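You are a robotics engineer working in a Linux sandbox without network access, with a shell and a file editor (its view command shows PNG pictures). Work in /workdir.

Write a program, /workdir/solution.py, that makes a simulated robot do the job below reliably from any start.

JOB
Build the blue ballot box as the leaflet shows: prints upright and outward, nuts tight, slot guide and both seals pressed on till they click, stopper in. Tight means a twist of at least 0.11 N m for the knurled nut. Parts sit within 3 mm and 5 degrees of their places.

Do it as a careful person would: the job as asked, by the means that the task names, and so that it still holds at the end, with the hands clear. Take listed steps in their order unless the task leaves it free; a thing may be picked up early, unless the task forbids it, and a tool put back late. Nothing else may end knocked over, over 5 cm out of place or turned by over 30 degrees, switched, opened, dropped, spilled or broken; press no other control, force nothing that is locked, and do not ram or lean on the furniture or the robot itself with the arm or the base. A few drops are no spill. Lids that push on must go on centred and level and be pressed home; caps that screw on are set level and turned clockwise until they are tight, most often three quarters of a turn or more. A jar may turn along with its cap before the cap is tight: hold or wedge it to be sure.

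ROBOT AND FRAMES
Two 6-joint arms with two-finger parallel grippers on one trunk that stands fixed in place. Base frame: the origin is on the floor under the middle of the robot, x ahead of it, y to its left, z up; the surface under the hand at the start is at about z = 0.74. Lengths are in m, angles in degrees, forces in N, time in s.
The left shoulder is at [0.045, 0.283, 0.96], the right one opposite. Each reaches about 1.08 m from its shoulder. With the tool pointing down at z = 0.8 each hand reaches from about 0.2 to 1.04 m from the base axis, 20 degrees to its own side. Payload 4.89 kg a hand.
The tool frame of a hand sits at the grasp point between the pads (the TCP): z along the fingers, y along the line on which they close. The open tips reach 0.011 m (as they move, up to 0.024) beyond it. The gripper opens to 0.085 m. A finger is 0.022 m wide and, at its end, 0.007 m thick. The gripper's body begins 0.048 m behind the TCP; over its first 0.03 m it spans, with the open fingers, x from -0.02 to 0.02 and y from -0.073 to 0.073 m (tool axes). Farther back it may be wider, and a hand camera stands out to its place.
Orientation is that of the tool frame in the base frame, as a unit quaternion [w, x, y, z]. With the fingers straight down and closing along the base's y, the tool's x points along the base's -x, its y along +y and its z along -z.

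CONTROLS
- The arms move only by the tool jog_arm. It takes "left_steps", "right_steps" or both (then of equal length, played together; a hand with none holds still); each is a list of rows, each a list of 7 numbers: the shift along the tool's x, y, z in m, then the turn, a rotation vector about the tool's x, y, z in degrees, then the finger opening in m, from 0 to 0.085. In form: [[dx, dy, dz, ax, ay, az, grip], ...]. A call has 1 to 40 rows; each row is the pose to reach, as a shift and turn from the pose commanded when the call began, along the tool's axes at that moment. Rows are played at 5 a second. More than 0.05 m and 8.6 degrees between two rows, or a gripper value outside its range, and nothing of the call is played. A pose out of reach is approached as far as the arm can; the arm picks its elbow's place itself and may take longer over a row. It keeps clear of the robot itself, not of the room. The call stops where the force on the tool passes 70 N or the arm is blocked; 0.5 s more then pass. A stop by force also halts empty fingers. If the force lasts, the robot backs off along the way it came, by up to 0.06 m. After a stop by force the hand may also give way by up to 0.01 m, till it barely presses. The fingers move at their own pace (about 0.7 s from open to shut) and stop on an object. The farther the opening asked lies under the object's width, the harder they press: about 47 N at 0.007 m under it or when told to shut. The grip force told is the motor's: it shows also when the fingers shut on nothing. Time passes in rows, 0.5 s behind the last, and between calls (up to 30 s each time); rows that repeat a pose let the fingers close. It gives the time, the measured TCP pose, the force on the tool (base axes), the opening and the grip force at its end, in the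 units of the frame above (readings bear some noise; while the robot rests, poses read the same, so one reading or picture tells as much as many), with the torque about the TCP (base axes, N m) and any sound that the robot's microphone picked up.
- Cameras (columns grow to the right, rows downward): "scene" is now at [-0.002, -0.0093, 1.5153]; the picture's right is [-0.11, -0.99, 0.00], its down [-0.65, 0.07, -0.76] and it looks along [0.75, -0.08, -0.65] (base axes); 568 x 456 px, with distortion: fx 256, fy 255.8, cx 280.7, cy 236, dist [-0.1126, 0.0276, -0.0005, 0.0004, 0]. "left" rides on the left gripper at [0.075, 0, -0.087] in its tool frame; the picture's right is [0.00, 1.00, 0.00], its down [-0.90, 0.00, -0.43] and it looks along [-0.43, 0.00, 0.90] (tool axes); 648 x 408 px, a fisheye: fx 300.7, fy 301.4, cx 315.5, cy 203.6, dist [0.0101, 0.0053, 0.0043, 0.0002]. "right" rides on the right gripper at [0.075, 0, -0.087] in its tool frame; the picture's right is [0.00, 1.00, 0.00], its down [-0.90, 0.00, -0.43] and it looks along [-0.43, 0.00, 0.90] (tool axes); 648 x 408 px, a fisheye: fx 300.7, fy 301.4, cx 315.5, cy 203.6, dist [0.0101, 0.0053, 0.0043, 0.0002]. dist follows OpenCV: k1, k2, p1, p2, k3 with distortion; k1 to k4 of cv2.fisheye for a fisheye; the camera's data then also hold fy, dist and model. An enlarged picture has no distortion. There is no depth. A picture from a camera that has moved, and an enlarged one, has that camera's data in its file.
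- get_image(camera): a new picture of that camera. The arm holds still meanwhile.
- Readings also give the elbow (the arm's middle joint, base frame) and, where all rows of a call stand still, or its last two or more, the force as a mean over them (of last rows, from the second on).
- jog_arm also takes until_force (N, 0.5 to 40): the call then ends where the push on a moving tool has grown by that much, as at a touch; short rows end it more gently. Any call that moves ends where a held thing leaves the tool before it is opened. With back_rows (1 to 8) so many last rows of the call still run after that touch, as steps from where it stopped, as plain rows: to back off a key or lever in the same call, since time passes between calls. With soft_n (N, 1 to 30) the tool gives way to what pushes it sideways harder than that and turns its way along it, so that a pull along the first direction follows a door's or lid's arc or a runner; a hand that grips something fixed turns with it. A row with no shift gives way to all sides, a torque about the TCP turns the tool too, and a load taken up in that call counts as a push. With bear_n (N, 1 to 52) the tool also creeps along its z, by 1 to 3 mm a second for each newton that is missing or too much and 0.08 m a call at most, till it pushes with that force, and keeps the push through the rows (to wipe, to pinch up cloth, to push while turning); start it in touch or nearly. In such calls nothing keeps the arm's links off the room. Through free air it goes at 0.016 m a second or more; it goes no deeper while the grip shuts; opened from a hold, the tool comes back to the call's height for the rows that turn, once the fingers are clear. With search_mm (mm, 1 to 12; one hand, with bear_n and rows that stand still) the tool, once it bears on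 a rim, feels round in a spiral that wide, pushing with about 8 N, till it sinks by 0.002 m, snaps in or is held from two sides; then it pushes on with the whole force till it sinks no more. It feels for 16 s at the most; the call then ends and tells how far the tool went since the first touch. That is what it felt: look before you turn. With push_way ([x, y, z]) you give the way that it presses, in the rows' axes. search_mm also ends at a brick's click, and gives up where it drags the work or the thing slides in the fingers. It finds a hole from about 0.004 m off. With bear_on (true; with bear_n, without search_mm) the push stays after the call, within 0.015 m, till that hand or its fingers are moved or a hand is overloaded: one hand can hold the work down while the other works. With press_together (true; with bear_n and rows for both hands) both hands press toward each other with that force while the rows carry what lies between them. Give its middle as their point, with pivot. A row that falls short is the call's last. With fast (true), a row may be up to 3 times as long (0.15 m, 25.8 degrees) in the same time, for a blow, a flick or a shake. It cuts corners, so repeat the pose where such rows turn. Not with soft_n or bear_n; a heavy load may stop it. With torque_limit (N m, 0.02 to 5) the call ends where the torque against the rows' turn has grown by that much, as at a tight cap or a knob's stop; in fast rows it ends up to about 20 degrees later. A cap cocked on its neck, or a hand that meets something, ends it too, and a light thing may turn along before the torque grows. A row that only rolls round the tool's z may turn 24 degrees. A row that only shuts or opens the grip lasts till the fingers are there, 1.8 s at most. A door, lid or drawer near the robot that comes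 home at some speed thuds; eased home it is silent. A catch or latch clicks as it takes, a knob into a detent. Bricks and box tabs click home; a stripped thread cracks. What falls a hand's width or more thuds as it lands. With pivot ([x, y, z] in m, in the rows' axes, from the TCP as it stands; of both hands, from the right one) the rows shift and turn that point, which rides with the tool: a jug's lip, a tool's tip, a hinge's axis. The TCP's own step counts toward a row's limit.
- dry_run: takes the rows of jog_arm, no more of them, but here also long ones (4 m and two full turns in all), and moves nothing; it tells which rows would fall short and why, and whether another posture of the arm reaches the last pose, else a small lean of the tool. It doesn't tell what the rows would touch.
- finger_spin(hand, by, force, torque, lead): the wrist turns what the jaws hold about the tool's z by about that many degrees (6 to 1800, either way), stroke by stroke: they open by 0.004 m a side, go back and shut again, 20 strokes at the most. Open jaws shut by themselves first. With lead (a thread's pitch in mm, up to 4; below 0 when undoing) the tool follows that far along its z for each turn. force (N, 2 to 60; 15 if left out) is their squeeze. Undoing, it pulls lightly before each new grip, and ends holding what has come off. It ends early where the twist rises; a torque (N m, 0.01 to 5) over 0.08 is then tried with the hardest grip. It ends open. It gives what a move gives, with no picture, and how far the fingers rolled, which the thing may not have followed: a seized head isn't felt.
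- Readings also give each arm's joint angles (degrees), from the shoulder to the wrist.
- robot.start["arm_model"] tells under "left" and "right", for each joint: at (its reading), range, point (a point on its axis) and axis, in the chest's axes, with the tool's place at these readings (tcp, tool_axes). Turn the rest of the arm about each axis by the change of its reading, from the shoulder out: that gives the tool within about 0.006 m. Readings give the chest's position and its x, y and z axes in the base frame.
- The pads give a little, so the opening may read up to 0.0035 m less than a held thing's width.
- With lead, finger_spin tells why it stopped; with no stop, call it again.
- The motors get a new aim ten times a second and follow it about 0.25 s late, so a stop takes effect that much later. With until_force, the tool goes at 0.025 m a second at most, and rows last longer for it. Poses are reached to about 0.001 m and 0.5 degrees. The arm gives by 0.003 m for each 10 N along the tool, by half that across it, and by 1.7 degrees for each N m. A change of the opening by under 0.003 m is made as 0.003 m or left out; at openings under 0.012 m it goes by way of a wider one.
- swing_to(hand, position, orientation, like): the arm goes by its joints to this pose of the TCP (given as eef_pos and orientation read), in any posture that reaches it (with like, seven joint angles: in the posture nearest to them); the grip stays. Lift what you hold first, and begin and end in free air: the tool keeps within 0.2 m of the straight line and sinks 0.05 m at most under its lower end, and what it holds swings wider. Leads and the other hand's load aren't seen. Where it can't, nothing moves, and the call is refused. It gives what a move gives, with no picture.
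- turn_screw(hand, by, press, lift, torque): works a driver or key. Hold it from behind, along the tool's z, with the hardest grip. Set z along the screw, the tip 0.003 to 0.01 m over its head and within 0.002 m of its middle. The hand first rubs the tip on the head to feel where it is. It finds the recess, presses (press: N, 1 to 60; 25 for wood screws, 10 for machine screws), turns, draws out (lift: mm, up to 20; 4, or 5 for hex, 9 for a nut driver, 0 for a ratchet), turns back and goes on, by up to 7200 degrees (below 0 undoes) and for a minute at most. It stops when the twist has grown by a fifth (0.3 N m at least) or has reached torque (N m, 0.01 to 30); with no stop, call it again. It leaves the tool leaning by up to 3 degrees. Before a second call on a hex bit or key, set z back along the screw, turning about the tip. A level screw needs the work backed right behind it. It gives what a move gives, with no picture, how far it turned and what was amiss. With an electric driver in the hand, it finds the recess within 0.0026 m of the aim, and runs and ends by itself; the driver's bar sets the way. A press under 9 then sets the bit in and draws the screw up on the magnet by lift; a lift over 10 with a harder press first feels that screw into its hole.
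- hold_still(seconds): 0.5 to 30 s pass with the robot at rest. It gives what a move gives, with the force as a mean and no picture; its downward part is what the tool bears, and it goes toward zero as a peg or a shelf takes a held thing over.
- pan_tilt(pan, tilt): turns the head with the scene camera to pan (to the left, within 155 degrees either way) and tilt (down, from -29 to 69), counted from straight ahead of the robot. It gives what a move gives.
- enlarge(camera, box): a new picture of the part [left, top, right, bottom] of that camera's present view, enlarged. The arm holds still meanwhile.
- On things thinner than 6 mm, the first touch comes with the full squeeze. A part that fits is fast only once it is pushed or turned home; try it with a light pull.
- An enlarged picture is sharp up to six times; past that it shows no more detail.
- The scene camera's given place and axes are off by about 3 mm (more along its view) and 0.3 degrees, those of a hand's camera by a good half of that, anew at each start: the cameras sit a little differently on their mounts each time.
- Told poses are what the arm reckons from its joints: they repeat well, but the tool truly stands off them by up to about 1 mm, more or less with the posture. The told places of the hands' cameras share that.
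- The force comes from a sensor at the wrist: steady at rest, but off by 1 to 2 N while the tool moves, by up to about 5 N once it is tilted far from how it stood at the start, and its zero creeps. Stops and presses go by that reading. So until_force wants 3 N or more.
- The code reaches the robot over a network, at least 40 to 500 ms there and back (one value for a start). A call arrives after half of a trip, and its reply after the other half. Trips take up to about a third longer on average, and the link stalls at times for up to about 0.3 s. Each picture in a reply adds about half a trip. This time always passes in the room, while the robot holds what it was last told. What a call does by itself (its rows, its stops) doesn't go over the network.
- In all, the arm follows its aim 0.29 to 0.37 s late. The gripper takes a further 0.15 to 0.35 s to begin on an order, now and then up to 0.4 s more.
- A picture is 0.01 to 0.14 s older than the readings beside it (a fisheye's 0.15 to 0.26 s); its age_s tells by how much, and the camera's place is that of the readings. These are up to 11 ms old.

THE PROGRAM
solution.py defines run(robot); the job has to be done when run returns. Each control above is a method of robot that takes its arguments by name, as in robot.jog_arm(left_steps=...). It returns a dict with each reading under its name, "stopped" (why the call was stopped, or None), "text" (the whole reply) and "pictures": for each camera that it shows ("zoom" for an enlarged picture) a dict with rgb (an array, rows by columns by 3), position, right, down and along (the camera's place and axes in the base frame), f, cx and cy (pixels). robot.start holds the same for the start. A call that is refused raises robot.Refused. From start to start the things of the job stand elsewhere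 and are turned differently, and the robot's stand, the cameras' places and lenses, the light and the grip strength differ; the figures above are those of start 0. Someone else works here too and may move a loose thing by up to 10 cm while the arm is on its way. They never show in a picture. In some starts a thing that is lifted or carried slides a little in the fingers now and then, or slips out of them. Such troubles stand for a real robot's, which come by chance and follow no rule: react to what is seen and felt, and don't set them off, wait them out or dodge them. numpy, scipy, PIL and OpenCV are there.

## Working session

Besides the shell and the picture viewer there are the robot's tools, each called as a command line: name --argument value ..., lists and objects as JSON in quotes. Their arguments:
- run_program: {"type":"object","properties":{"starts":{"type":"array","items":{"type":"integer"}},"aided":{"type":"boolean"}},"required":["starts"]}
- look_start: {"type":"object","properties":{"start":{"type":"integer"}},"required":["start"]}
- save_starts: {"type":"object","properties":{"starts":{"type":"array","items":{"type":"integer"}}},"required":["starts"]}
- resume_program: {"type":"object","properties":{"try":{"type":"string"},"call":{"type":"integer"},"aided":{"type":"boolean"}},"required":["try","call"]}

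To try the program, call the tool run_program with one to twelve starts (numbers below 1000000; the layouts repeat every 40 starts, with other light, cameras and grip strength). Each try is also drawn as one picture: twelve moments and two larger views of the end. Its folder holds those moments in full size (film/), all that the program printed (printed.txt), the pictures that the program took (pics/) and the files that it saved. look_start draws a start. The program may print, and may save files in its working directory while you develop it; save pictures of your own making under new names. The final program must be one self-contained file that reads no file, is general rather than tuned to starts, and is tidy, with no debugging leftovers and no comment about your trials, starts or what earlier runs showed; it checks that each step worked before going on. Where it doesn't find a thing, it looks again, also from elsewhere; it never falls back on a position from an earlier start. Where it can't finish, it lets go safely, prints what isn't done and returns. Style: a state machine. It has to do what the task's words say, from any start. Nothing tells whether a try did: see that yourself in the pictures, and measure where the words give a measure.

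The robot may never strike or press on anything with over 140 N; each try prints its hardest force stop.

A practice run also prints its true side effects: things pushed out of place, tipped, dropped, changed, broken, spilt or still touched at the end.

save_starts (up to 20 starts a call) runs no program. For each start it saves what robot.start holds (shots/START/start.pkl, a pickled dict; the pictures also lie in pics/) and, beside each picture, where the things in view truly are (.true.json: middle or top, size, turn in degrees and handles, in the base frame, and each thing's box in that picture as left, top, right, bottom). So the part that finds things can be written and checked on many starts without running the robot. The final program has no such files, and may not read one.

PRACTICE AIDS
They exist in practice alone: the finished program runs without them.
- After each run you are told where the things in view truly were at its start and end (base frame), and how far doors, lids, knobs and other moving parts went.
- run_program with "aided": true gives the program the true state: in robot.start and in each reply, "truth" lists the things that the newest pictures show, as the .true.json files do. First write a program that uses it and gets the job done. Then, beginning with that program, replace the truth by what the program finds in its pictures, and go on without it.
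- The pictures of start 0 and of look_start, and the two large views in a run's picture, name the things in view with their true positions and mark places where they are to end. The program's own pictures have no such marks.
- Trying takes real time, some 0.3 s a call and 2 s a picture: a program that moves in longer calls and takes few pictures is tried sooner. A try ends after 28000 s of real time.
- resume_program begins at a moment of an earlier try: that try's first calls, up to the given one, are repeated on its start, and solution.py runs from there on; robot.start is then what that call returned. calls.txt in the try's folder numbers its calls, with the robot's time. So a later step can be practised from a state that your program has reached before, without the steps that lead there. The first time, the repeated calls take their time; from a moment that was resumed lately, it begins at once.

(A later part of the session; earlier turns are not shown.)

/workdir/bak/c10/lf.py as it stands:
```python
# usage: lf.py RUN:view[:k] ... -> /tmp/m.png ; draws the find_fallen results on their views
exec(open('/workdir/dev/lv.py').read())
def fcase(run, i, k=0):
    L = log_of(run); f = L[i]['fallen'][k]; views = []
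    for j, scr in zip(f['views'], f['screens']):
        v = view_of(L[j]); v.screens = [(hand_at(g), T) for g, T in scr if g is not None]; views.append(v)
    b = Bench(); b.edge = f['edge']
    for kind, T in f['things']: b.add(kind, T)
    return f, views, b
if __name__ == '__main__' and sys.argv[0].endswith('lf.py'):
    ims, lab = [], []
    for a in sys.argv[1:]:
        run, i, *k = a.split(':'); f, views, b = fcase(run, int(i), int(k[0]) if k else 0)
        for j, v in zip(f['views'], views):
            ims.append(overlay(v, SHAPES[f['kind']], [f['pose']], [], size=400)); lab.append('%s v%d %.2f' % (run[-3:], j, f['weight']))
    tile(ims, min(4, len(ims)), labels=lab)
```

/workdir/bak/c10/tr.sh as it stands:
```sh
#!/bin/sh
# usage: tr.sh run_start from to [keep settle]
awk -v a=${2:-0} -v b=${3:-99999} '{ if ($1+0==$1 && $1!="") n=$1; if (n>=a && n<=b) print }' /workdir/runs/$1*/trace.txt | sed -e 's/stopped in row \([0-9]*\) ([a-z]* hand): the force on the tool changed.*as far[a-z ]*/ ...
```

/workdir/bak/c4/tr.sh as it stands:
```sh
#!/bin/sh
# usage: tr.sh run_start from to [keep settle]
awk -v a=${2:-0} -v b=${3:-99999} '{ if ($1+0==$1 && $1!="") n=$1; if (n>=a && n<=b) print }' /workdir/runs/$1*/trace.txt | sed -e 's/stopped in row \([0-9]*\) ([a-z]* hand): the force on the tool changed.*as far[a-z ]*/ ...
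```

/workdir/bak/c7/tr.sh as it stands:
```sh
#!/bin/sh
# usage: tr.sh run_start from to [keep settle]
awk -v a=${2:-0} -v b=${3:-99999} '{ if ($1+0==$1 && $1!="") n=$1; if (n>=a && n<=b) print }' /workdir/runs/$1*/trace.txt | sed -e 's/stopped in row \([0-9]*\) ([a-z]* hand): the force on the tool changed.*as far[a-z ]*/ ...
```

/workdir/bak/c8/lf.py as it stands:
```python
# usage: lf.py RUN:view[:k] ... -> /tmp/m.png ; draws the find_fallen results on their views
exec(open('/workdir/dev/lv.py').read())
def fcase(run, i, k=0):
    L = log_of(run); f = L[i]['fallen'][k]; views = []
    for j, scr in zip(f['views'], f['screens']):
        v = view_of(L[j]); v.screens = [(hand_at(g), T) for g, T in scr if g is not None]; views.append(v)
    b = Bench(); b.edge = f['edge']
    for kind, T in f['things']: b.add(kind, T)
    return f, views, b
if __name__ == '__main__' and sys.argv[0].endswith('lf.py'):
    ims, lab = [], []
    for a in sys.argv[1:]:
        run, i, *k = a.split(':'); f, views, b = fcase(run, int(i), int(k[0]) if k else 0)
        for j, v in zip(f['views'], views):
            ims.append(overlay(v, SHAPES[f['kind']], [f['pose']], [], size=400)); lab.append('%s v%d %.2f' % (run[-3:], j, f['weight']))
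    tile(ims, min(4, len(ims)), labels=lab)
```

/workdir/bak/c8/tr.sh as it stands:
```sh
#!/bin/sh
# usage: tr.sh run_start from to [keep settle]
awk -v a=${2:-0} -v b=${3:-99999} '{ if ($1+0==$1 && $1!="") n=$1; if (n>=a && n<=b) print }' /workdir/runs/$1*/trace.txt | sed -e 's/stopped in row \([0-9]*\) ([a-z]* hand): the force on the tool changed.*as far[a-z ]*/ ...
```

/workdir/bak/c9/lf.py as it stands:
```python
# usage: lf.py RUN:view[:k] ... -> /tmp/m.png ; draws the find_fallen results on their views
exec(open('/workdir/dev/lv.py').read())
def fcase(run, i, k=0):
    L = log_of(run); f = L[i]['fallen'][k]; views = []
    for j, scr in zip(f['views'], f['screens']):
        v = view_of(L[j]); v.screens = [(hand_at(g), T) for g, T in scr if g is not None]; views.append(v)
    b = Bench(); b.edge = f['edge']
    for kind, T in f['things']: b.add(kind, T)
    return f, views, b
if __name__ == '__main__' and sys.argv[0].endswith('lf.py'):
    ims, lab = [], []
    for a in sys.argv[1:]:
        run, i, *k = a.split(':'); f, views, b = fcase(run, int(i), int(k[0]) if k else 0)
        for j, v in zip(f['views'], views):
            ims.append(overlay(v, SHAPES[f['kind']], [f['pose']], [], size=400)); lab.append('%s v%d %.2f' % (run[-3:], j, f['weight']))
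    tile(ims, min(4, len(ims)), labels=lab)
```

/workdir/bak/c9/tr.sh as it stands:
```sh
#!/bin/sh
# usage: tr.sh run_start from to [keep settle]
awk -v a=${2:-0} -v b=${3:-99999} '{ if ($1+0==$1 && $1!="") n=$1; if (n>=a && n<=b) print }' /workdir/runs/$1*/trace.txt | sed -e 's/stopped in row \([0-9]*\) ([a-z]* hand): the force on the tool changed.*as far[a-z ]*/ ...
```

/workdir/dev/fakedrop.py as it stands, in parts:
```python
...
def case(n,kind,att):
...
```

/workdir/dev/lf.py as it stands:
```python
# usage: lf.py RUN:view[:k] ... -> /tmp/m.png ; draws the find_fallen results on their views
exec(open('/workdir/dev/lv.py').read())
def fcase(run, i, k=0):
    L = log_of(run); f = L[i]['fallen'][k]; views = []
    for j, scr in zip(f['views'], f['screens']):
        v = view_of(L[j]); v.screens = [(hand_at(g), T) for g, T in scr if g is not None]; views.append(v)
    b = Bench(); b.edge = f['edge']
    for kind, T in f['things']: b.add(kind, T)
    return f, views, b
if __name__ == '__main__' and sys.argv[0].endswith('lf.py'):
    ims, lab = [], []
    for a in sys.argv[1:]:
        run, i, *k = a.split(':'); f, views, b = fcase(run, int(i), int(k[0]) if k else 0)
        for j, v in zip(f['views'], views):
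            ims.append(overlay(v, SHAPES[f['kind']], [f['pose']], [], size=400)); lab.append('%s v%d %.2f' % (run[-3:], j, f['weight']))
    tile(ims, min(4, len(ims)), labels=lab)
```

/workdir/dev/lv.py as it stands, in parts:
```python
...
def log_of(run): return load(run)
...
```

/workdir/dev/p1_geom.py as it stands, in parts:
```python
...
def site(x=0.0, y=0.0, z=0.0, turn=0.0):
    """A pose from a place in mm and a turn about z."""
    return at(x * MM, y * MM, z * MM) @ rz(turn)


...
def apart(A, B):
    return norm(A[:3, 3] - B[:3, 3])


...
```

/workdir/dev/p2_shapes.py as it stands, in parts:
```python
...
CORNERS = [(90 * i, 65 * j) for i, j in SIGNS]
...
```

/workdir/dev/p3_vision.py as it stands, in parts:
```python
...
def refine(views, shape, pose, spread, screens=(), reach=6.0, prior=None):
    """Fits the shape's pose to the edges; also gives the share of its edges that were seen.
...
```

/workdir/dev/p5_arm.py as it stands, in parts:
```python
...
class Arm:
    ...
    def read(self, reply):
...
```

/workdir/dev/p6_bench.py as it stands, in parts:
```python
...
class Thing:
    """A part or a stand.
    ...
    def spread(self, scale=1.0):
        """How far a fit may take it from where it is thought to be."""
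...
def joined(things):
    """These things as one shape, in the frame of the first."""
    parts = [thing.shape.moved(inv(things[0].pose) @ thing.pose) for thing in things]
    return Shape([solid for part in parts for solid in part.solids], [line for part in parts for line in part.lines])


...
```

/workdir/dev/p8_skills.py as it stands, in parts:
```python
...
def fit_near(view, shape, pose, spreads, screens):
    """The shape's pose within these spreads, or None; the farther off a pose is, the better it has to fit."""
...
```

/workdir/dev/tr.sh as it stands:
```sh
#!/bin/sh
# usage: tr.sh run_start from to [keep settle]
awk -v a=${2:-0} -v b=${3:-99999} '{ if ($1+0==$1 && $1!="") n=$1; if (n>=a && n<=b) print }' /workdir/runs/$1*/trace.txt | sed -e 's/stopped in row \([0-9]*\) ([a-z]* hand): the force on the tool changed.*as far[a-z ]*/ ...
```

View /tmp/m.png

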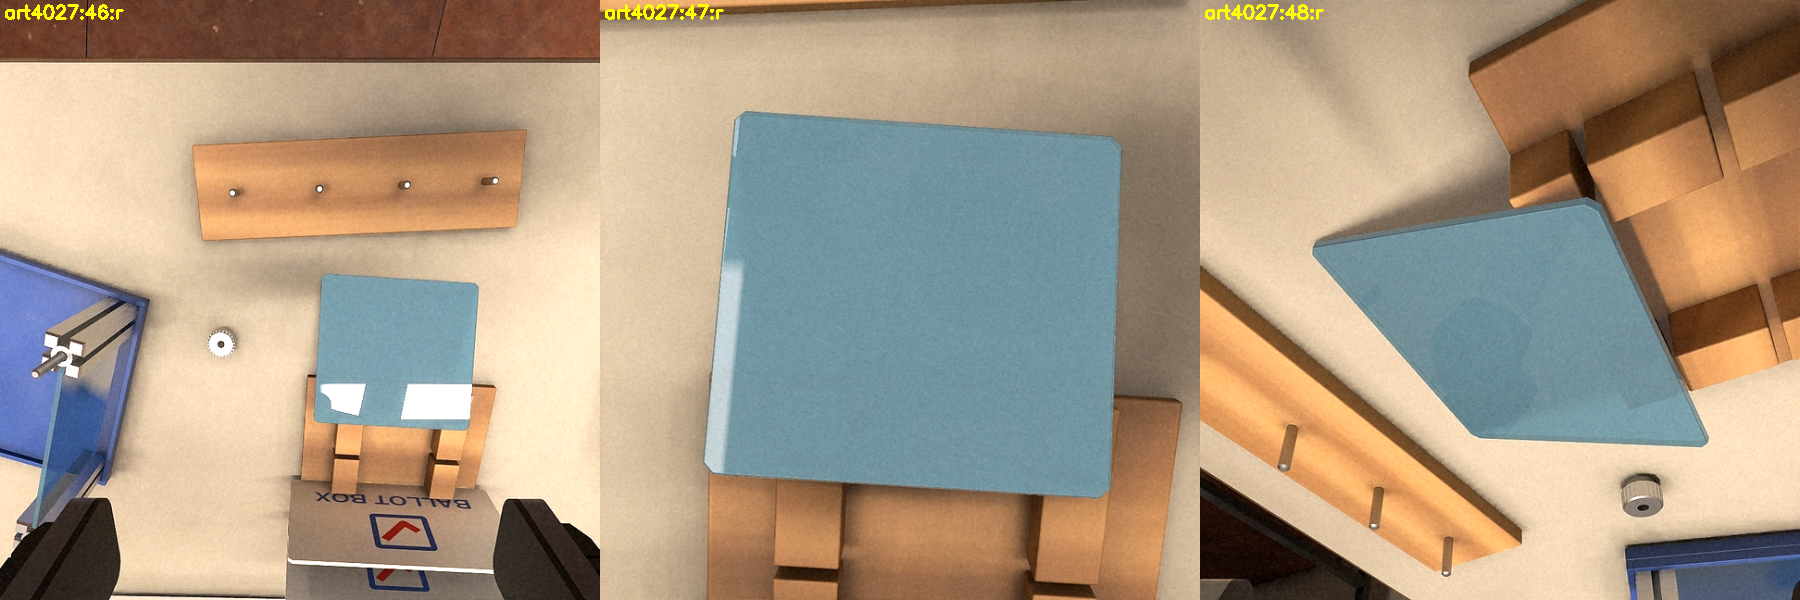

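```bash
cd /workdir && for d in runs/02[2-58-9]_* runs/03[0-13-6]_* runs/042_*; do if [ -f $d/trace.txt ] && grep -q "has left the fingers" $d/trace.txt; then echo "$(basename $d) $(grep -c 'is built' $d/printed.txt) $(grep 'has left the fingers' $d/trace.txt | sed 's/TROUBLE the //; s/ has left the fingers | check_load//; s/ < fit_next < step//; s/ < fetch < fit//; s/arrive < //' | tr -s ' ' | tr '\n' ';' | cut -c1-260)"; fi; done; ls -d runs/02[2-58-9]_* runs/03[0-13-6]_* runs/042_* | wc -l
```

```text
023_start40 0  101 244.7 post < travel < go < align < fit;
023_start44 1  511 1216.9 stopper < travel < go < align < fit;
023_start48 0  152 341.8 printed < shift < pick < pass_panel < fit;
023_start55 1  86 212.3 post < shift < pick < fit;
023_start66 0  191 482.5 window < shift < pick < pass_panel < fit;
023_start69 0  106 263.7 post < sink < insert < fit;
024_start81 1  204 521.4 printed < shift < pick < pass_panel;
024_start83 1  113 281.9 window < shift < pick < pass_panel;
024_start92 0  62 162.5 post < travel < go < align < fit;
024_start93 0  458 1248.4 seal < travel < go < align < fit;
024_start96 0  223 542.4 top < travel < go < align < fit; 236 574.4 top < shift < pick;
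024_start98 0  163 394.0 window < travel < go < pass_panel;
025_start1 0  50 124.2 post has left the fingers; 63 150.3 post has left the fingers; 76 175.3 post has left the fingers; 90 204.6 nut has left the fingers; 103 229.9 nut has left the fingers; 116 255.5 nut has left the fingers; 129 281.3 seal has left the fingers; 142 306
025_start10 0  115 285.8 window has left the fingers; 132 326.4 window has left the fingers; 149 367.3 printed has left the fingers; 164 403.7 nut has left the fingers; 177 430.1 nut has left the fingers; 190 458.3 nut has left the fingers; 203 483.7 seal has left the finge
025_start11 0  141 349.9 window has left the fingers; 158 391.8 printed has left the fingers; 174 432.5 printed has left the fingers; 189 468.1 nut has left the fingers; 210 509.7 seal has left the fingers; 223 536.3 seal has left the fingers; 238 568.1 guide has left the f
025_start12 0  102 249.8 window has left the fingers; 120 290.4 window has left the fingers; 136 327.6 printed has left the fingers; 152 365.8 printed has left the fingers; 168 404.6 nut has left the fingers; 181 431.1 nut has left the fingers; 194 459.2 nut has left the fi
025_start13 0  131 330.5 window has left the fingers; 147 369.8 printed has left the fingers; 163 410.1 printed has left the fingers; 178 447.5 nut has left the fingers; 191 476.5 nut has left the fingers; 210 514.9 seal has left the fingers; 223 541.0 seal has left the fin
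025_start14 0  231 534.1 printed has left the fingers; 247 573.9 printed has left the fingers; 262 609.8 nut has left the fingers; 285 657.4 seal has left the fingers; 298 684.6 seal has left the fingers; 313 719.8 stopper has left the fingers;
025_start2 0  142 368.0 window has left the fingers; 159 410.7 printed has left the fingers; 175 452.0 printed has left the fingers; 190 492.6 nut has left the fingers; 203 521.6 nut has left the fingers; 216 549.7 nut has left the fingers; 229 576.0 seal has left the fing
025_start3 0  166 447.0 printed has left the fingers; 182 491.2 printed has left the fingers; 197 533.9 nut has left the fingers; 210 563.0 nut has left the fingers; 223 593.3 nut has left the fingers; 238 626.6 seal has left the fingers; 251 658.1 seal has left the finger
025_start4 0  189 476.4 printed has left the fingers; 206 517.3 printed has left the fingers; 231 576.4 seal has left the fingers; 247 611.9 seal has left the fingers; 260 640.5 guide has left the fingers; 273 666.9 stopper has left the fingers;
025_start5 0  31 86.1 post has left the fingers; 44 116.3 post has left the fingers; 57 144.4 post has left the fingers; 70 174.9 nut has left the fingers; 85 206.3 nut has left the fingers; 98 234.6 nut has left the fingers; 111 262.7 seal has left the fingers; 126 294.9 
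025_start6 0  82 193.6 post has left the fingers; 95 222.4 post has left the fingers; 108 250.8 post has left the fingers; 121 281.6 nut has left the fingers; 134 309.5 nut has left the fingers; 147 336.2 nut has left the fingers; 160 363.4 seal has left the fingers; 175 3
025_start9 0  149 394.1 window has left the fingers; 167 439.3 printed has left the fingers; 183 481.4 printed has left the fingers; 199 521.0 nut has left the fingers; 212 552.5 nut has left the fingers; 227 586.5 nut has left the fingers; 240 613.8 seal has left the fing
030_start143 0  228 597.1 window < shift < draw_back < recover < step;
034_start2018 1  177 436.2 printed < travel < go < present < pass_panel; 379 1012.9 nut < travel < go < align < fit;
034_start2030 1  275 603.5 nut < travel < go < align < fit;
034_start2033 1  38 107.2 post < shift < lift < pick;
034_start2035 1  98 255.3 post < shift < lift < pick; 524 1439.8 guide < travel < go < align < fit;
035_start3004 1  118 277.4 window < travel < go < present < pass_panel;
035_start3005 1  94 232.2 window < shift < lift < pick < take_up < pass_panel;
035_start3009 1  142 352.2 window < shift < lift < pick < take_up < pass_panel;
035_start3010 1  409 1106.9 nut < travel < go < align < fit; 542 1489.8 stopper < travel < go < align < fit;
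035_start3011 0  334 812.0 nut < travel < go < align < fit;
036_start3013 0  426 1155.2 seal < travel < go < align < fit;
036_start3022 0  296 754.2 nut < travel < go < align < fit;
036_start3036 1  241 593.0 top < travel < go < align < fit; 276 703.0 nut < travel < go < align < fit; 567 1514.6 stopper < shift < lift < put_aside; 601 1611.8 stopper < travel < go < align < fit; 638 1752.1 stopper < travel < go < align < fit;
042_start4024 0  509 1298.1 seal < travel < go < align < fit;
042_start4027 0  167 398.9 window < travel < go < present < pass_panel;
042_start4029 1  530 1275.0 stopper < shift < lift < pick;
042_start4030 1  230 589.4 printed < shift < lift < pick < take_up < pass_panel;
93
```

```bash
cd /workdir && ls runs/042_start4024 runs/042_start4024/film | head -40; grep -l "floor" runs/*/*.txt runs/*/*.json 2>/dev/null | head -20
```

```text
runs/042_start4024:
calls.txt
cp.pkl
film
film.png
log00.pkl
log01.pkl
log02.pkl
log03.pkl
log04.pkl
log05.pkl
pics
printed.txt
solution.py
texts.txt
trace.txt

runs/042_start4024/film:
00_0s.png
01_69s.png
02_121s.png
03_166s.png
04_234s.png
05_332s.png
06_460s.png
07_638s.png
08_900s.png
09_1063s.png
10_1249s.png
11_1440s.png
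```

View /workdir/runs/042_start4024/film.png

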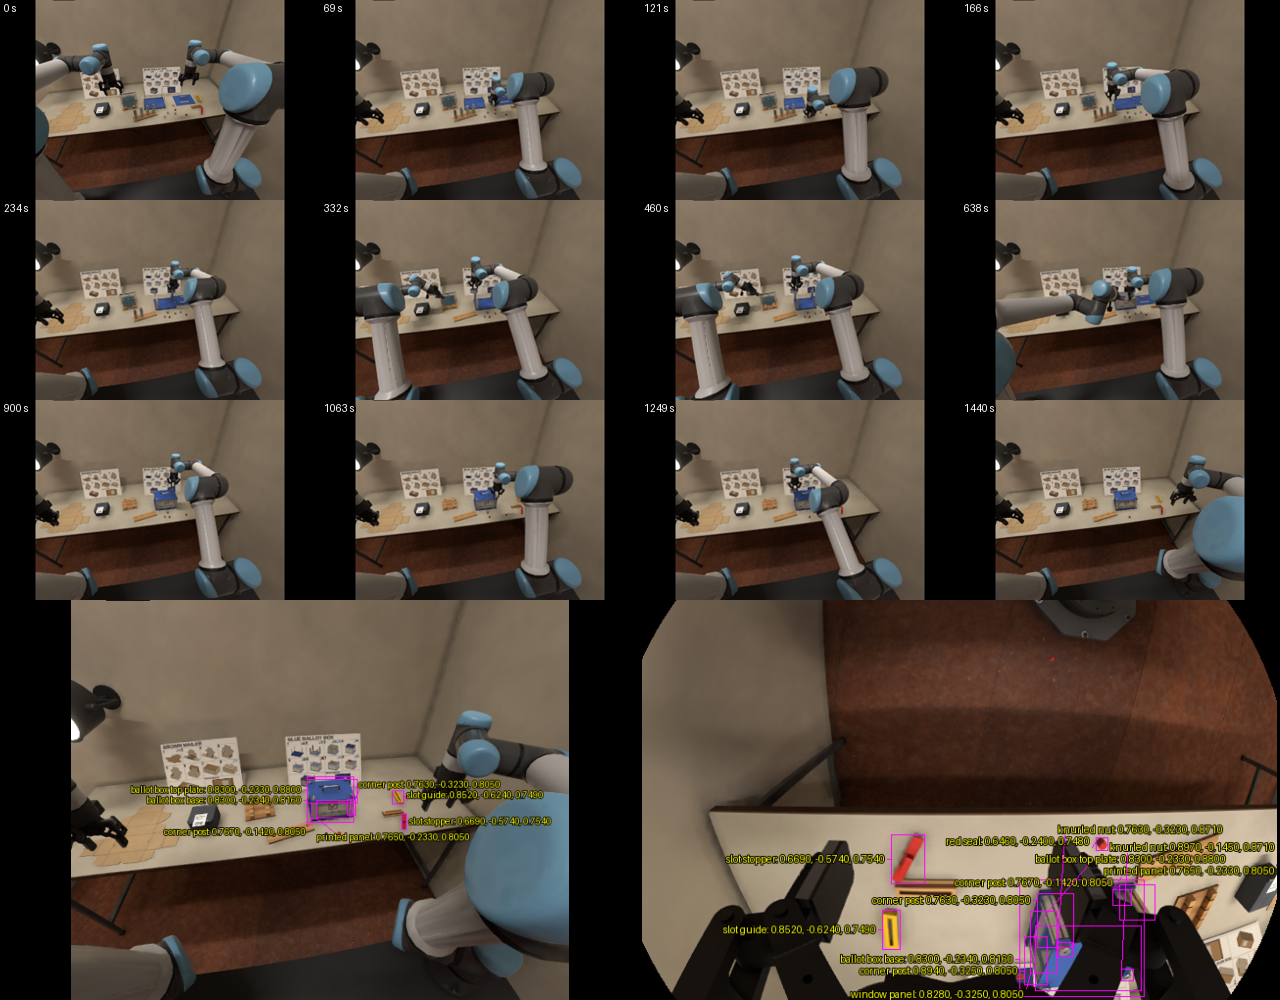

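```bash
cd /workdir; dev/tr.sh 042_start4024 134 184 xxx; echo; dev/tr.sh 042_start4024 298 316;  echo; dev/tr.sh 042_start4030 24 42 | grep -v "^ [a-z]"
```

```text
 134 337.2 see v35 other [] [-0.3 -0.1 0.4] [0. -0. 0.3]
 134 337.2 present -> 0.0010 0.7119 0.0492 0.9218 yaw -89.47 lean 0.34
 136 341.0 see v36 other [0.98] [1.2 0. -0. ] [-0. 0.2 -0.1]
 138 346.0 pinch -> gap 0.0029
 143 356.1 see v37 base [] [0. 0.4 -0.1] [0.1 0. -0.1]
 144 356.1 see v38 other [0.86] [-0. -0.4 -0. ] [-0.1 0. -0.1]
 146 360.1 see v39 other [0.84] [0.8 -1.6 -0. ] [0. 0. -0.]
 146 360.1 see v39 other [0.66, 0.66] [-0. 0. -0.3] [-0. -0.1 -0. ]
 147 365.4 settle -> [0. -0.4 -0.5] [0.1 0.2 0. ]
 149 373.0 ! right row 20 (right hand): touch [-1. -0.1 1.2] z 0.8708 gap 0.0029
 150 374.5 ! right row 5 (right hand): touch [-0.4 -0.2 1.2] z 0.8708 gap 0.0029
 151 376.6 TROUBLE the window sticks on its way down | insert < fit < fit_next < step
 151 376.6 == RECOVER wall 751 cpu 124
 153 384.9 == RACK wall 770 cpu 124
 153 384.9 == PANELS wall 770 cpu 124
 155 387.4 see v40 base [] [-0. -0. -0.1] [0.1 0. 0. ]
 156 387.4 see v41 other [0.61, 0.61] [0. 0.5 0. ] [-0. 0. -0.5]
 158 392.9 see v42 other [0.71] [0.9 1.6 -0.6] [-0. 0. 0.1]
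 158 392.9 see v42 other [0.73, 0.73] [0.7 0. -2.6] [0. 0.4 0. ]
 161 400.1 settle -> [0.2 -0.5 -0.1] [0. 0. 0.]
 164 408.9 ! right row 4 (right hand): touch [-0.5 0.2 1.1] z 0.8706 gap 0.0029
 165 411.1 ! right row 7 (right hand): touch [-0.3 0.2 0.7] z 0.8704 gap 0.0029
 166 413.2 TROUBLE the window sticks on its way down | insert < fit < fit_next < step
 166 413.2 == RECOVER wall 831 cpu 129
 168 421.6 == RACK wall 851 cpu 129
 168 421.6 == PANELS wall 851 cpu 129
 170 424.1 see v43 base [] [0.1 0.1 -0. ] [0.1 -0. 0. ]
 171 424.1 see v44 other [0.71, 0.71] [-0. -0.9 -0. ] [-0.2 0. -0. ]
 173 429.7 see v45 other [0.64] [0.6 -0.5 1. ] [-0. -0. 0.1]
 173 429.7 see v45 other [0.65, 0.7] [-0. 0. -4.8] [0. 0.5 0. ]
 175 435.0 see v46 other [0.83, 0.83] [0. 0.3 0. ] [0.3 -0. 0.5]
 177 437.4 see v47 other [0.7] [0.5 -0.6 1.2] [-0. 0. 0.1]
 177 437.4 see v47 other [0.72, 0.72] [-0. 0. -0.] [-0. -0.1 -0. ]
 178 442.4 settle -> [-0.1 0.5 -0.6] [0.4 -0.2 -0.1]
 181 452.2 ! right row 7 (right hand): touch [-0.3 0. 0.7] z 0.8705 gap 0.0029
 181 452.2 insert -> [-0.4 0.3 -0.1] [0.3 -0.1 -0.1]
 184 455.6 see v48 window [] [0.7 0.1 -0. ] [-0.1 -0.2 -0.1]
 184 455.6 == RACK wall 915 cpu 138
 184 455.6 == PANELS wall 915 cpu 138
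 184 455.6 stand_by left window at 0.8706 0.1231 0.7480 yaw -84.15 lean 0.00 tilt 40 spare 14

 298 688.5 see v75 top [0.9] [-0.3 0.3 0.1] [0. 0.1 -0. ]
 298 688.5 == TOP wall 1240 cpu 157
 298 688.5 == NUTS wall 1240 cpu 157
 298 688.5 stand_by right nut at 0.6788 -0.3034 0.7399 yaw 0.00 lean 0.00 tilt 0 spare 14
 301 695.2 see v76 nut [0.84, 0.84] [0.1 -0.6 -0.4] [0. 0. -0.]
 303 702.1 pinch -> gap 0.0000
 303 702.1 TROUBLE the fingers missed the nut | close_on < lift < pick < fetch < fit < fit_next < step
 303 702.1 == RECOVER wall 1253 cpu 159
 305 705.5 find_again nut
 305 705.5 hunt nut [0.6789 -0.304 ]
 307 707.8 see v77 nut [0.57, 0.57] [-0.4 0. -0. ] [-0. 0. -0.]
 307 707.8 see v77 nut [0.6, 0.58] [-0.2 0.1 -0. ] [-0. 0. 0.]
 307 707.8 see v77 nut [0.56, 0.56] [-0.5 0.4 -0. ] [0. 0. -0.]
 307 707.8 see v77 seal [] [-0.3 0.4 -0. ] [-0. -0. -0.]
 307 707.8 see v77 seal [] [0. 1. 0.] [0. -0. 0.]
 307 707.8 fallen nut ['v77'] hints 1 1.17 0.6210 -0.2894 0.7405 yaw 39.70 lean 22.30 cpu 16.2
 307 707.8 inspect nut 0.6210 -0.2894 0.7405 yaw 39.70 lean 22.30
 314 741.0 fallen nut ['v78', 'v79', 'v80'] hints 1 0.73 0.6259 -0.2888 0.7401 yaw 0.00 lean 0.04 cpu 6.1
 314 741.0 inspect -> 0.6259 -0.2888 0.7401 yaw 0.00 lean 0.04
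 314 741.0 hunt -> 0.6259 -0.2888 0.7401 yaw 0.00 lean 0.04
 314 741.0 == NUTS wall 1304 cpu 183
 314 741.0 stand_by right nut at 0.6259 -0.2888 0.7401 yaw 0.00 lean 0.04 tilt 0 spare 14

 24 34.8 survey -> edge 0.592 missing []
 24 34.8 == MAKE_ROOM wall 240 cpu 38
 24 34.8 put_aside nut 0.7074 -0.1276 0.7400 yaw -0.00 lean 0.00
 24 34.8 stand_by right nut at 0.7074 -0.1276 0.7400 yaw -0.00 lean 0.00 tilt 9 spare 14
 27 71.0 see v12 nut [0.84, 0.84] [1.3 -3.3 -0.4] [0. 0. 0.]
 29 78.5 pinch -> gap 0.0000
 29 78.5 TROUBLE the fingers missed the nut | close_on < lift < move_off < put_aside < make_room < step
 29 78.5 == RECOVER wall 297 cpu 46
 31 82.3 find_again nut
 31 82.3 hunt nut [0.7087 -0.1308]
 33 84.8 see v13 nut [0.68, 0.68] [0.6 0.4 -0. ] [0. 0. -0.]
 33 84.8 see v13 nut [0.5, 0.48] [0.1 -0.2 -0. ] [0. 0. -0.]
 33 84.8 see v13 guide [] [0.8 0.7 -0. ] [-0. -0. 0.1]
 33 84.8 fallen nut ['v13'] hints 1 0.85 0.6549 -0.1531 0.7345 yaw -0.69 lean 2.16 cpu 18.3
 33 84.8 inspect nut 0.6549 -0.1531 0.7345 yaw -0.69 lean 2.16
 39 116.6 fallen nut ['v14', 'v15', 'v16'] hints 1 0.55 0.6542 -0.1528 0.7399 yaw 0.00 lean 0.02 cpu 6.2
 39 116.6 inspect -> 0.6542 -0.1528 0.7399 yaw 0.00 lean 0.02
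 39 116.6 hunt -> 0.6542 -0.1528 0.7399 yaw 0.00 lean 0.02
 39 116.6 == MAKE_ROOM wall 360 cpu 72
 39 116.6 put_aside guide 0.8406 -0.3380 0.7400 yaw 156.85 lean 0.00
 39 116.6 stand_by right guide at 0.8406 -0.3380 0.7400 yaw 156.85 lean 0.00 tilt 0 spare 14
 42 131.4 see v17 guide [0.93] [-0.6 -1.1 -0.3] [0. 0.1 0. ]
```

```bash
cd /workdir && dev/tr.sh 042_start4028 196 268 xxx
```

```text
 199 521.2 see v52 other [] [0.2 -0.4 0.2] [-0. 0.2 -0.3]
 199 521.2 present -> 0.0122 0.7111 0.0490 0.9199 yaw -90.33 lean 0.04
 201 525.9 see v53 other [0.75, 0.75] [0.1 0. -0. ] [0. 0.1 0.1]
 203 532.4 pinch -> gap 0.0033
 208 543.4 see v54 base [0.88] [2.3 3. -0. ] [0. 0.1 -0. ]
 210 546.6 see v55 other [] [0.1 0.3 -0. ] [-0.2 0.1 0. ]
 212 551.7 see v56 other [0.79] [-1.1 -2.9 0.5] [0. -0.1 -0. ]
 212 551.7 see v56 other [0.78, 0.78] [-0.2 0.1 -2.4] [-0. -0.1 0. ]
 216 562.1 settle -> [-0.1 -0.4 0.5] [0.2 0.2 -0.2]
 217 565.2 ! right row 10 (right hand): touch [0.6 0. 0.4] z 0.9737 gap 0.0029
 221 571.5 settle -> [0.1 0.1 0.1] [0.3 0.3 -0.2]
 222 574.4 ! right row 10 (right hand): touch [0.9 -0.3 0.9] z 0.9738 gap 0.0029
 228 583.8 settle -> [0.4 -0.5 0.2] [-0.3 0.4 0.3]
 229 586.7 ! right row 10 (right hand): touch [0.9 -0.2 0.6] z 0.9739 gap 0.0029
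 231 589.9 settle -> [-0.2 -0.3 -0.3] [0.1 -0.2 -0.2]
 232 592.9 ! right row 10 (right hand): touch [0.2 0.2 0.6] z 0.9732 gap 0.0029
 235 597.6 settle -> [0.2 -0.2 -0.1] [0.2 0.2 0.4]
 236 600.6 ! right row 10 (right hand): touch [1.3 0.7 0.3] z 0.9737 gap 0.0029
 238 603.8 settle -> [-0.3 -0.4 -0.5] [0.1 -0.2 -0.2]
 239 607.0 ! right row 10 (right hand): touch [0.1 -0.4 1.5] z 0.9732 gap 0.0029
 242 611.8 settle -> [0.2 0.3 -0.1] [0. 0.3 -0.1]
 243 615.0 ! right row 10 (right hand): touch [0.8 -0.2 0.6] z 0.9736 gap 0.0029
 246 619.9 settle -> [0.2 -0.2 0.5] [-0.2 0.2 0.1]
 247 623.2 ! right row 10 (right hand): touch [0.5 -0.1 0.7] z 0.9734 gap 0.0029
 250 627.9 settle -> [-0.3 -0.1 0.7] [-0.3 0.3 0.1]
 252 632.7 TROUBLE the printed doesn't find its opening | insert < fit < fit_next < step
 252 632.7 == RECOVER wall 1029 cpu 86
 255 641.4 == RACK wall 1040 cpu 86
 255 641.4 == PANELS wall 1040 cpu 86
 257 644.4 see v57 base [0.87] [-1. -2.5 -0. ] [0. -0.1 0.2]
 258 644.4 see v58 other [] [-0. -0.1 0. ] [0. -0. -0.1]
 261 652.8 see v59 other [0.83] [-0.2 -0.8 0.3] [0. -0. -0.2]
 261 652.8 see v59 other [0.75, 0.75] [-0.1 0.1 1.6] [-0. -0. 0.]
 263 659.4 settle -> [0.1 0.2 -0.1] [-0.3 0.3 -0. ]
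 266 670.3 insert -> [-0.4 -0.3 -0.1] [-0.3 0.2 -0.2]
```

```bash
cd /workdir && export OMP_NUM_THREADS=1; python3 dev/lv.py 042_start4028:54 042_start4028:57 042_start4024:39:1; cat dev/p3_vision.py
```

```text
# ---------------------------------------------------------------- pictures

def camera_of(picture):
    T = at(*picture["position"])
    axes = np.stack([picture[k] for k in ("right", "down", "along")], 1)
    T[:3, :3] = Rotation.from_matrix(axes).as_matrix()
    return T


class View:
    """An enlarged picture, with the camera's pose and what may hide things in it."""

    def __init__(self, picture, camera):
        self.rgb = picture["rgb"].astype(np.float32)
        self.smooth = cv2.GaussianBlur(self.rgb, (0, 0), 0.8)
        self.f = picture["f"]
        self.centre = np.array([picture["cx"], picture["cy"]])
        self.size = np.array(self.rgb.shape[1::-1])
        self.camera = camera
        self.screens, self.fields = [], {}
        self.heeded = np.ones(self.rgb.shape[:2], np.float32)
        grain = (self.rgb - self.smooth)[::3, ::3]
        self.faint = max(0.9, 0.6 * float(np.median(norm(grain))))

    @property
    def eye(self):
        return self.camera[:3, 3]

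    def project(self, points):
        local = (points - self.eye) @ self.camera[:3, :3]
        return local[..., :2] / np.maximum(local[..., 2:], 1e-3) * self.f + self.centre

    def inside(self, uv, border=0):
        return ((uv >= border) & (uv <= self.size - 1 - border)).all(-1)

    def on_level(self, uv, z):
        """Where the sight lines through these pixels meet the height z."""
        flat = (np.asarray(uv, float) - self.centre) / self.f
        rays = np.concatenate([flat, np.ones_like(flat[..., :1])], -1) @ self.camera[:3, :3].T
        return self.eye + rays * (z - self.eye[2]) / rays[..., 2:]

    def pixel(self, point):
        """The size of a pixel at that point."""
        return float((point - self.eye) @ self.camera[:3, 2]) / self.f

    def edge_field(self, blur):
        """Strength and direction of the edges, as a doubled angle, spread over blur pixels."""
        if 0 not in self.fields:
            gx = cv2.Sobel(self.smooth, cv2.CV_32F, 1, 0) / 8
            gy = cv2.Sobel(self.smooth, cv2.CV_32F, 0, 1) / 8
            xx, yy, xy = (gx * gx).sum(2), (gy * gy).sum(2), (gx * gy).sum(2)
            self.fields[0] = np.dstack([xx - yy, 2 * xy]) / (xx + yy + (3 * self.faint) ** 2)[..., None]
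        blur = max(1, round(blur))
        if blur not in self.fields:
            self.fields[blur] = cv2.GaussianBlur(self.fields[0], (0, 0), blur)
        return self.fields[blur]

    def silhouette(self, solids, pose):
        drawn = np.zeros(self.rgb.shape[:2], np.uint8)
        for solid in solids:
            uv = self.project(apply(pose, solid.points)).clip(-3e4, 3e4)
            cv2.fillConvexPoly(drawn, cv2.convexHull(np.int32(uv.round())), 1)
        return drawn

    def unexplained(self, slabs, bodies, edge, back):
        """Where the picture shows neither the table's edge, nor what is behind back, nor the slabs' rims, nor the bodies."""
        v, u = np.indices(self.rgb.shape[:2])
        ahead = self.on_level(np.dstack([u, v]), TABLE)[..., 0]
        known = np.uint8((np.abs(ahead - edge) < 4 * MM) | (ahead > back))
        layers = [(*item, True) for item in slabs] + [(*item, False) for item in bodies + self.screens]
        for shape, pose, slab in sorted(layers, key=lambda layer: apply(layer[1], layer[0].points)[:, 2].max()):
            known[self.silhouette(shape.solids, pose) > 0] = not slab
            if slab:
                u, v = np.int32(self.project(apply(pose, outline(self, shape, pose, (), 2.0)[0]))).T
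                known[v, u] = 1
        return cv2.distanceTransform(1 - known, cv2.DIST_L2, 3) > 5

    def only(self, heeded):
        """A copy that is blind to edges outside this mask."""
        blank = copy.copy(self)
        blank.heeded = np.float32(heeded)
        blank.screens, blank.fields = [], {0: self.edge_field(1) * blank.heeded[..., None]}
        return blank


def hidden(points, eye, screens, grow=0.0):
    """Which points are hidden from the eye by these pairs of shape and pose."""
    out = np.zeros(len(points), bool)
    for shape, pose in screens:
        local = apply(inv(pose), points), apply(inv(pose), eye)
        for solid in shape.solids:
            out |= solid.hides(*local, grow)
    return out


def sample(image, uv):
    """The image's values at pixel places given as rows by columns by 2."""
    batches = np.split(uv.astype(np.float32), range(30000, len(uv), 30000))
    return np.concatenate([cv2.remap(image, batch[..., 0], batch[..., 1], cv2.INTER_LINEAR) for batch in batches])


def outline(view, shape, pose, screens, spacing=5.0):
    """Points and directions along the shape's visible edges, in its own frame."""
    eye = apply(inv(pose), view.eye)
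    pieces = [s.edges(eye) for s in shape.solids if s.sharp] + [(line[:-1], line[1:]) for line in shape.lines]
    a, b = (np.vstack(p) for p in zip(*pieces))
    length = norm(view.project(apply(pose, a)) - view.project(apply(pose, b))).clip(0, 3000)
    ends = np.cumsum(length)
    marks = np.arange(spacing / 2, ends[-1], spacing)
    k = np.searchsorted(ends, marks)
    points = b[k] - (b - a)[k] * ((ends[k] - marks) / length[k])[:, None]
    ways = unit(b - a)[k]
    keep = view.inside(view.project(apply(pose, points)), 4)
    points, ways = points[keep], ways[keep]
    placed = apply(pose, points)
    keep = ~hidden(placed, view.eye, [(shape, pose)], -0.05 * MM)
    keep &= ~hidden(placed, view.eye, view.screens + list(screens), 0.7 * MM)
    return points[keep], ways[keep]


def across(view, pose, points, ways):
    """Pixel places of edge points, and the directions across the edges there."""
    uv = view.project(apply(pose, points))
    along = unit(view.project(apply(pose, points + ways * 1e-4)) - uv)
    return uv, along[:, ::-1] * [1, -1]


def edge_offsets(view, uv, normals, reach):
    """How far along each normal the likeliest edge lies; nan where there is none."""
    steps = np.arange(-np.ceil(reach) - 2, np.ceil(reach) + 2.1, 0.5)
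    line = uv[:, None] + normals[:, None] * steps[:, None]
    side = (normals[:, ::-1] * [1, -1])[:, None]
    profile = sum(sample(view.smooth, line + side * k) for k in (-2, -1, 0, 1, 2)) / 5
    slope = norm(profile[:, 4:] - profile[:, :-4]) / 2
    slope[~view.inside(line[:, 2:-2], 3) | (sample(view.heeded, line[:, 2:-2]) < 0.5)] = 0
    before, here, after = slope[:, :-2], slope[:, 1:-1], slope[:, 2:]
    steps = steps[3:-3]
    peak = (here >= before) & (here > after) & (here > view.faint) & (before * after > 0)
    merit = peak * np.sqrt(here) * np.exp(-(steps / reach) ** 2)
    rows, k = np.arange(len(uv)), merit.argmax(1)
    bend = (before - 2 * here + after)[rows, k]
    fine = 0.25 * (before - after)[rows, k] / np.minimum(bend, -1e-6)
    return np.where(peak[rows, k], steps[k] + fine, np.nan)


def refine(views, shape, pose, spread, screens=(), reach=6.0, prior=None):
    """Fits the shape's pose to the edges; also gives the share of its edges that were seen.

    spread tells how far the pose may be from the prior, along and about the shape's axes.
    """
    prior = pose if prior is None else prior
    spread = np.asarray(spread, float)
    probes = np.array([nudge(s) for s in np.diag([1e-5] * 3 + [5e-3] * 3)])
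    share, expected = 0.0, sum(len(outline(view, shape, prior, screens)[0]) for view in views)
    for span in (reach, reach, 0.7 * reach, 0.5 * reach, 2.5, 2.0, 2.0):
        span = max(span, 2.0)
        found, total = [], 0
        for view in views:
            points, ways = outline(view, shape, pose, screens)
            if len(points):
                uv, normals = across(view, pose, points, ways)
                offset = edge_offsets(view, uv, normals, span)
                ok = np.isfinite(offset)
                found.append((view, points[ok], normals[ok], uv[ok] + normals[ok] * offset[ok, None]))
                total += len(points)
        if sum(len(f[1]) for f in found) < 8:
            return pose, 0.0

        def misses(T):
            return np.concatenate([((v.project(apply(T, p)) - goal) * n).sum(1) for v, p, n, goal in found])

        for _ in range(3):
            miss = misses(pose)
            slope = np.stack([(misses(pose @ P) - miss) for P in probes], 1) / ([1e-5] * 3 + [5e-3] * 3)
            weight = 1 / (1 + (miss / (0.3 * span)) ** 2) ** 2 * min(1.0, 150 / len(miss))
            off = inv(prior) @ pose
            drift = np.concatenate([off[:3, 3], rotvec_of(off)]) / spread
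            J = slope * spread
            step = np.linalg.solve(J.T @ (J * weight[:, None]) + np.eye(6), -J.T @ (weight * miss) - drift)
            pose = pose @ nudge(step * spread)
        share = float((np.abs(misses(pose)) < 1.0).sum()) / max(total, 0.8 * expected, 30)
    return pose, share


def rank(view, shape, poses, screens, blur, count=250):
    """Scores poses that are much like the middle one by how well the edges follow the shape at so many points."""
    points, ways = outline(view, shape, poses[len(poses) // 2], screens)
    if not len(points):
        return np.zeros(len(poses))
    pick = np.linspace(0, len(points) - 1, min(len(points), count)).astype(int)
    points, ways = points[pick], ways[pick]
    turn, shift = poses[:, :3, :3].transpose(0, 2, 1), poses[:, None, :3, 3]
    uv = view.project(points @ turn + shift)
    u, v = np.moveaxis(unit(view.project((points + ways * 1e-4) @ turn + shift) - uv), -1, 0)
    field = sample(view.edge_field(blur), uv)
    return (field[..., 0] * (v * v - u * u) - field[..., 1] * 2 * u * v).mean(1)


def likeliest(view, shape, pose, spread, screens, tries):
    """The best places on a grid within twice the spread of that pose, and its pitch in pixels."""
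    points = outline(view, shape, pose, screens)[0]
    if not len(points):
        return [], 0.0
    uv = view.project(apply(pose, points))
    travel = np.array([np.percentile(norm(view.project(apply(pose @ nudge(2 * s), points)) - uv), 80)
                       for s in np.diag(spread)])
    pitch = 2.5
    while np.prod(2 * np.round(travel / pitch) + 1) > 5000:
        pitch *= 1.1
    counts = np.round(travel / pitch).astype(int)
    cells = np.array(list(itertools.product(*[range(-n, n + 1) for n in counts])))
    poses = pose @ nudges(cells * 2 * spread / np.maximum(counts, 1))
    score = rank(view, shape, poses, screens, pitch / 2)
    best = []
    while len(best) < tries and np.isfinite(score.max()):
        best.append(poses[score.argmax()])
        score[np.abs(cells - cells[score.argmax()]).max(1) < 2] = -np.inf
    return best, pitch


def anneal(views, shape, pose, spread, blur):
    """Searches at random round the pose, narrowing round by round on what agrees best with all the views."""
    random, middle, best = np.random.default_rng(0), at(*shape.middle), pose[None]
    for scale in 0.72 ** np.arange(8):
        steps = nudges(random.normal(size=(1000, 6)) * spread * scale)
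        poses = np.insert(best[random.integers(len(best), size=1000)] @ middle @ steps @ inv(middle), 500, best[0], 0)
        scores = sum(rank(view, shape, poses, (), blur * max(scale, 0.3), 100) for view in views)
        best = poses[np.argsort(-scores)[:30]]
    return best[0]


def locate(views, shape, pose, spread, screens=(), tries=4):
    """Searches for the shape within twice the spread of that pose, and fits it."""
    spread = np.asarray(spread, float)
    best = pose, 0.0
    for free in (np.ones(6), [1, 1, 0, 0, 0, 0], [1, 0, 1, 0, 0, 0]):
        starts, pitch = likeliest(views[0], shape, best[0], spread * free, screens, tries)
        fits = [refine(views, shape, T, spread, screens, 1.2 * pitch, pose) for T in starts]
        best, tries = max([best] + fits, key=lambda fit: fit[1]), 1
    return best
```

View /tmp/m.png

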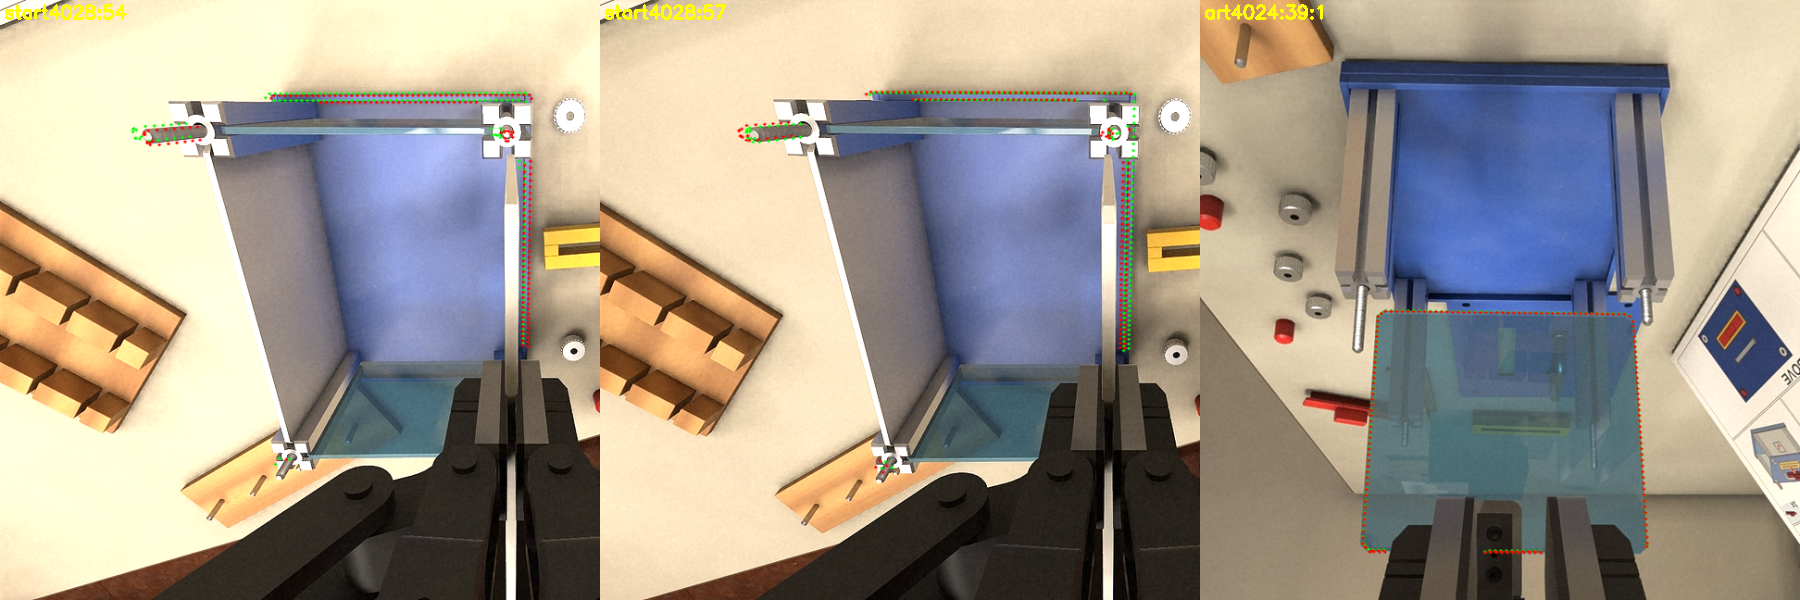

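```bash
cd /workdir && export OMP_NUM_THREADS=1 && cat > /tmp/b1.py <<'E'
import sys; args=sys.argv[1:]; sys.argv=['x']; exec(open('/workdir/dev/lf.py').read())
import glob,os
for d in sorted(glob.glob('runs/042_*')+glob.glob('runs/036_*'))[int(args[0])::2]:
    run=os.path.basename(d); L=log_of(run); out=run
    for i,e in enumerate(L):
        if not e['fits']: continue
        f=e['fits'][0]
        if len(f['solids'])!=5 or abs(np.ptp(f['solids'][0][:,0])-0.2112)>1e-4: continue
        v,shape,f,scr=case(run,i); P=f['prior']
        posts=[Thing('post',T) for n,T in f['screens'] if n=='post' and min(apart(T,P@site(x,y,10)) for x,y in CORNERS)<0.004]
        if len(posts)<1: continue
        fam=[Thing('base',P)]+posts; scr2=[(s,T) for s,T in scr if not any(T is p.pose for p in posts)]
        t=fam[0]; seen=fit_near(v,joined(fam),P,[t.spread(),t.spread(4)],scr2)
        sh=refine([v],joined(fam),seen,t.spread(),scr2,2)[1] if seen is not None else 0
        a=apart(f['seen'],P)*1000 if f['seen'] is not None else -1; b=apart(seen,P)*1000 if seen is not None else -1
        print(run,i,len(posts),'%.1f %.1f %.2f'%(a,b,sh), '%.1f'%(apart(seen,f['seen'])*1000 if a>=0 and b>=0 else -1),flush=True)
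    log_of.cache_clear()
E
(timeout 560 python3 /tmp/b1.py 0 > /tmp/o0 2>&1 & timeout 560 python3 /tmp/b1.py 1 > /tmp/o1 2>&1; wait); cat /tmp/o0 /tmp/o1 > /tmp/o; wc -l /tmp/o; awk '$7>1.2||$7<0||$6<0.6' /tmp/o; python3 -c "
import numpy as np
A=np.array([l.split()[2:] for l in open('/tmp/o')],float)
for n in (1,2,3,4):
    B=A[A[:,0]==n]; print(n,len(B),np.percentile(B[:,1:],(5,50,95),0).T.round(2).tolist())"
```

```text
193 /tmp/o
042_start4028 54 4 3.8 1.2 0.79 3.7
036_start3020 54 4 3.5 0.1 0.87 3.5
1 24 [[0.2, 0.5, 0.98], [0.22, 0.5, 0.98], [0.85, 0.89, 0.97], [0.0, 0.1, 0.38]]
2 24 [[0.22, 0.5, 0.9], [0.32, 0.6, 1.25], [0.75, 0.88, 0.94], [0.1, 0.3, 0.68]]
3 24 [[0.3, 0.6, 1.18], [0.12, 0.55, 1.18], [0.75, 0.88, 0.94], [0.1, 0.2, 0.5]]
4 121 [[0.2, 0.9, 1.9], [0.3, 0.7, 1.8], [0.78, 0.86, 0.91], [0.1, 0.3, 0.8]]
```

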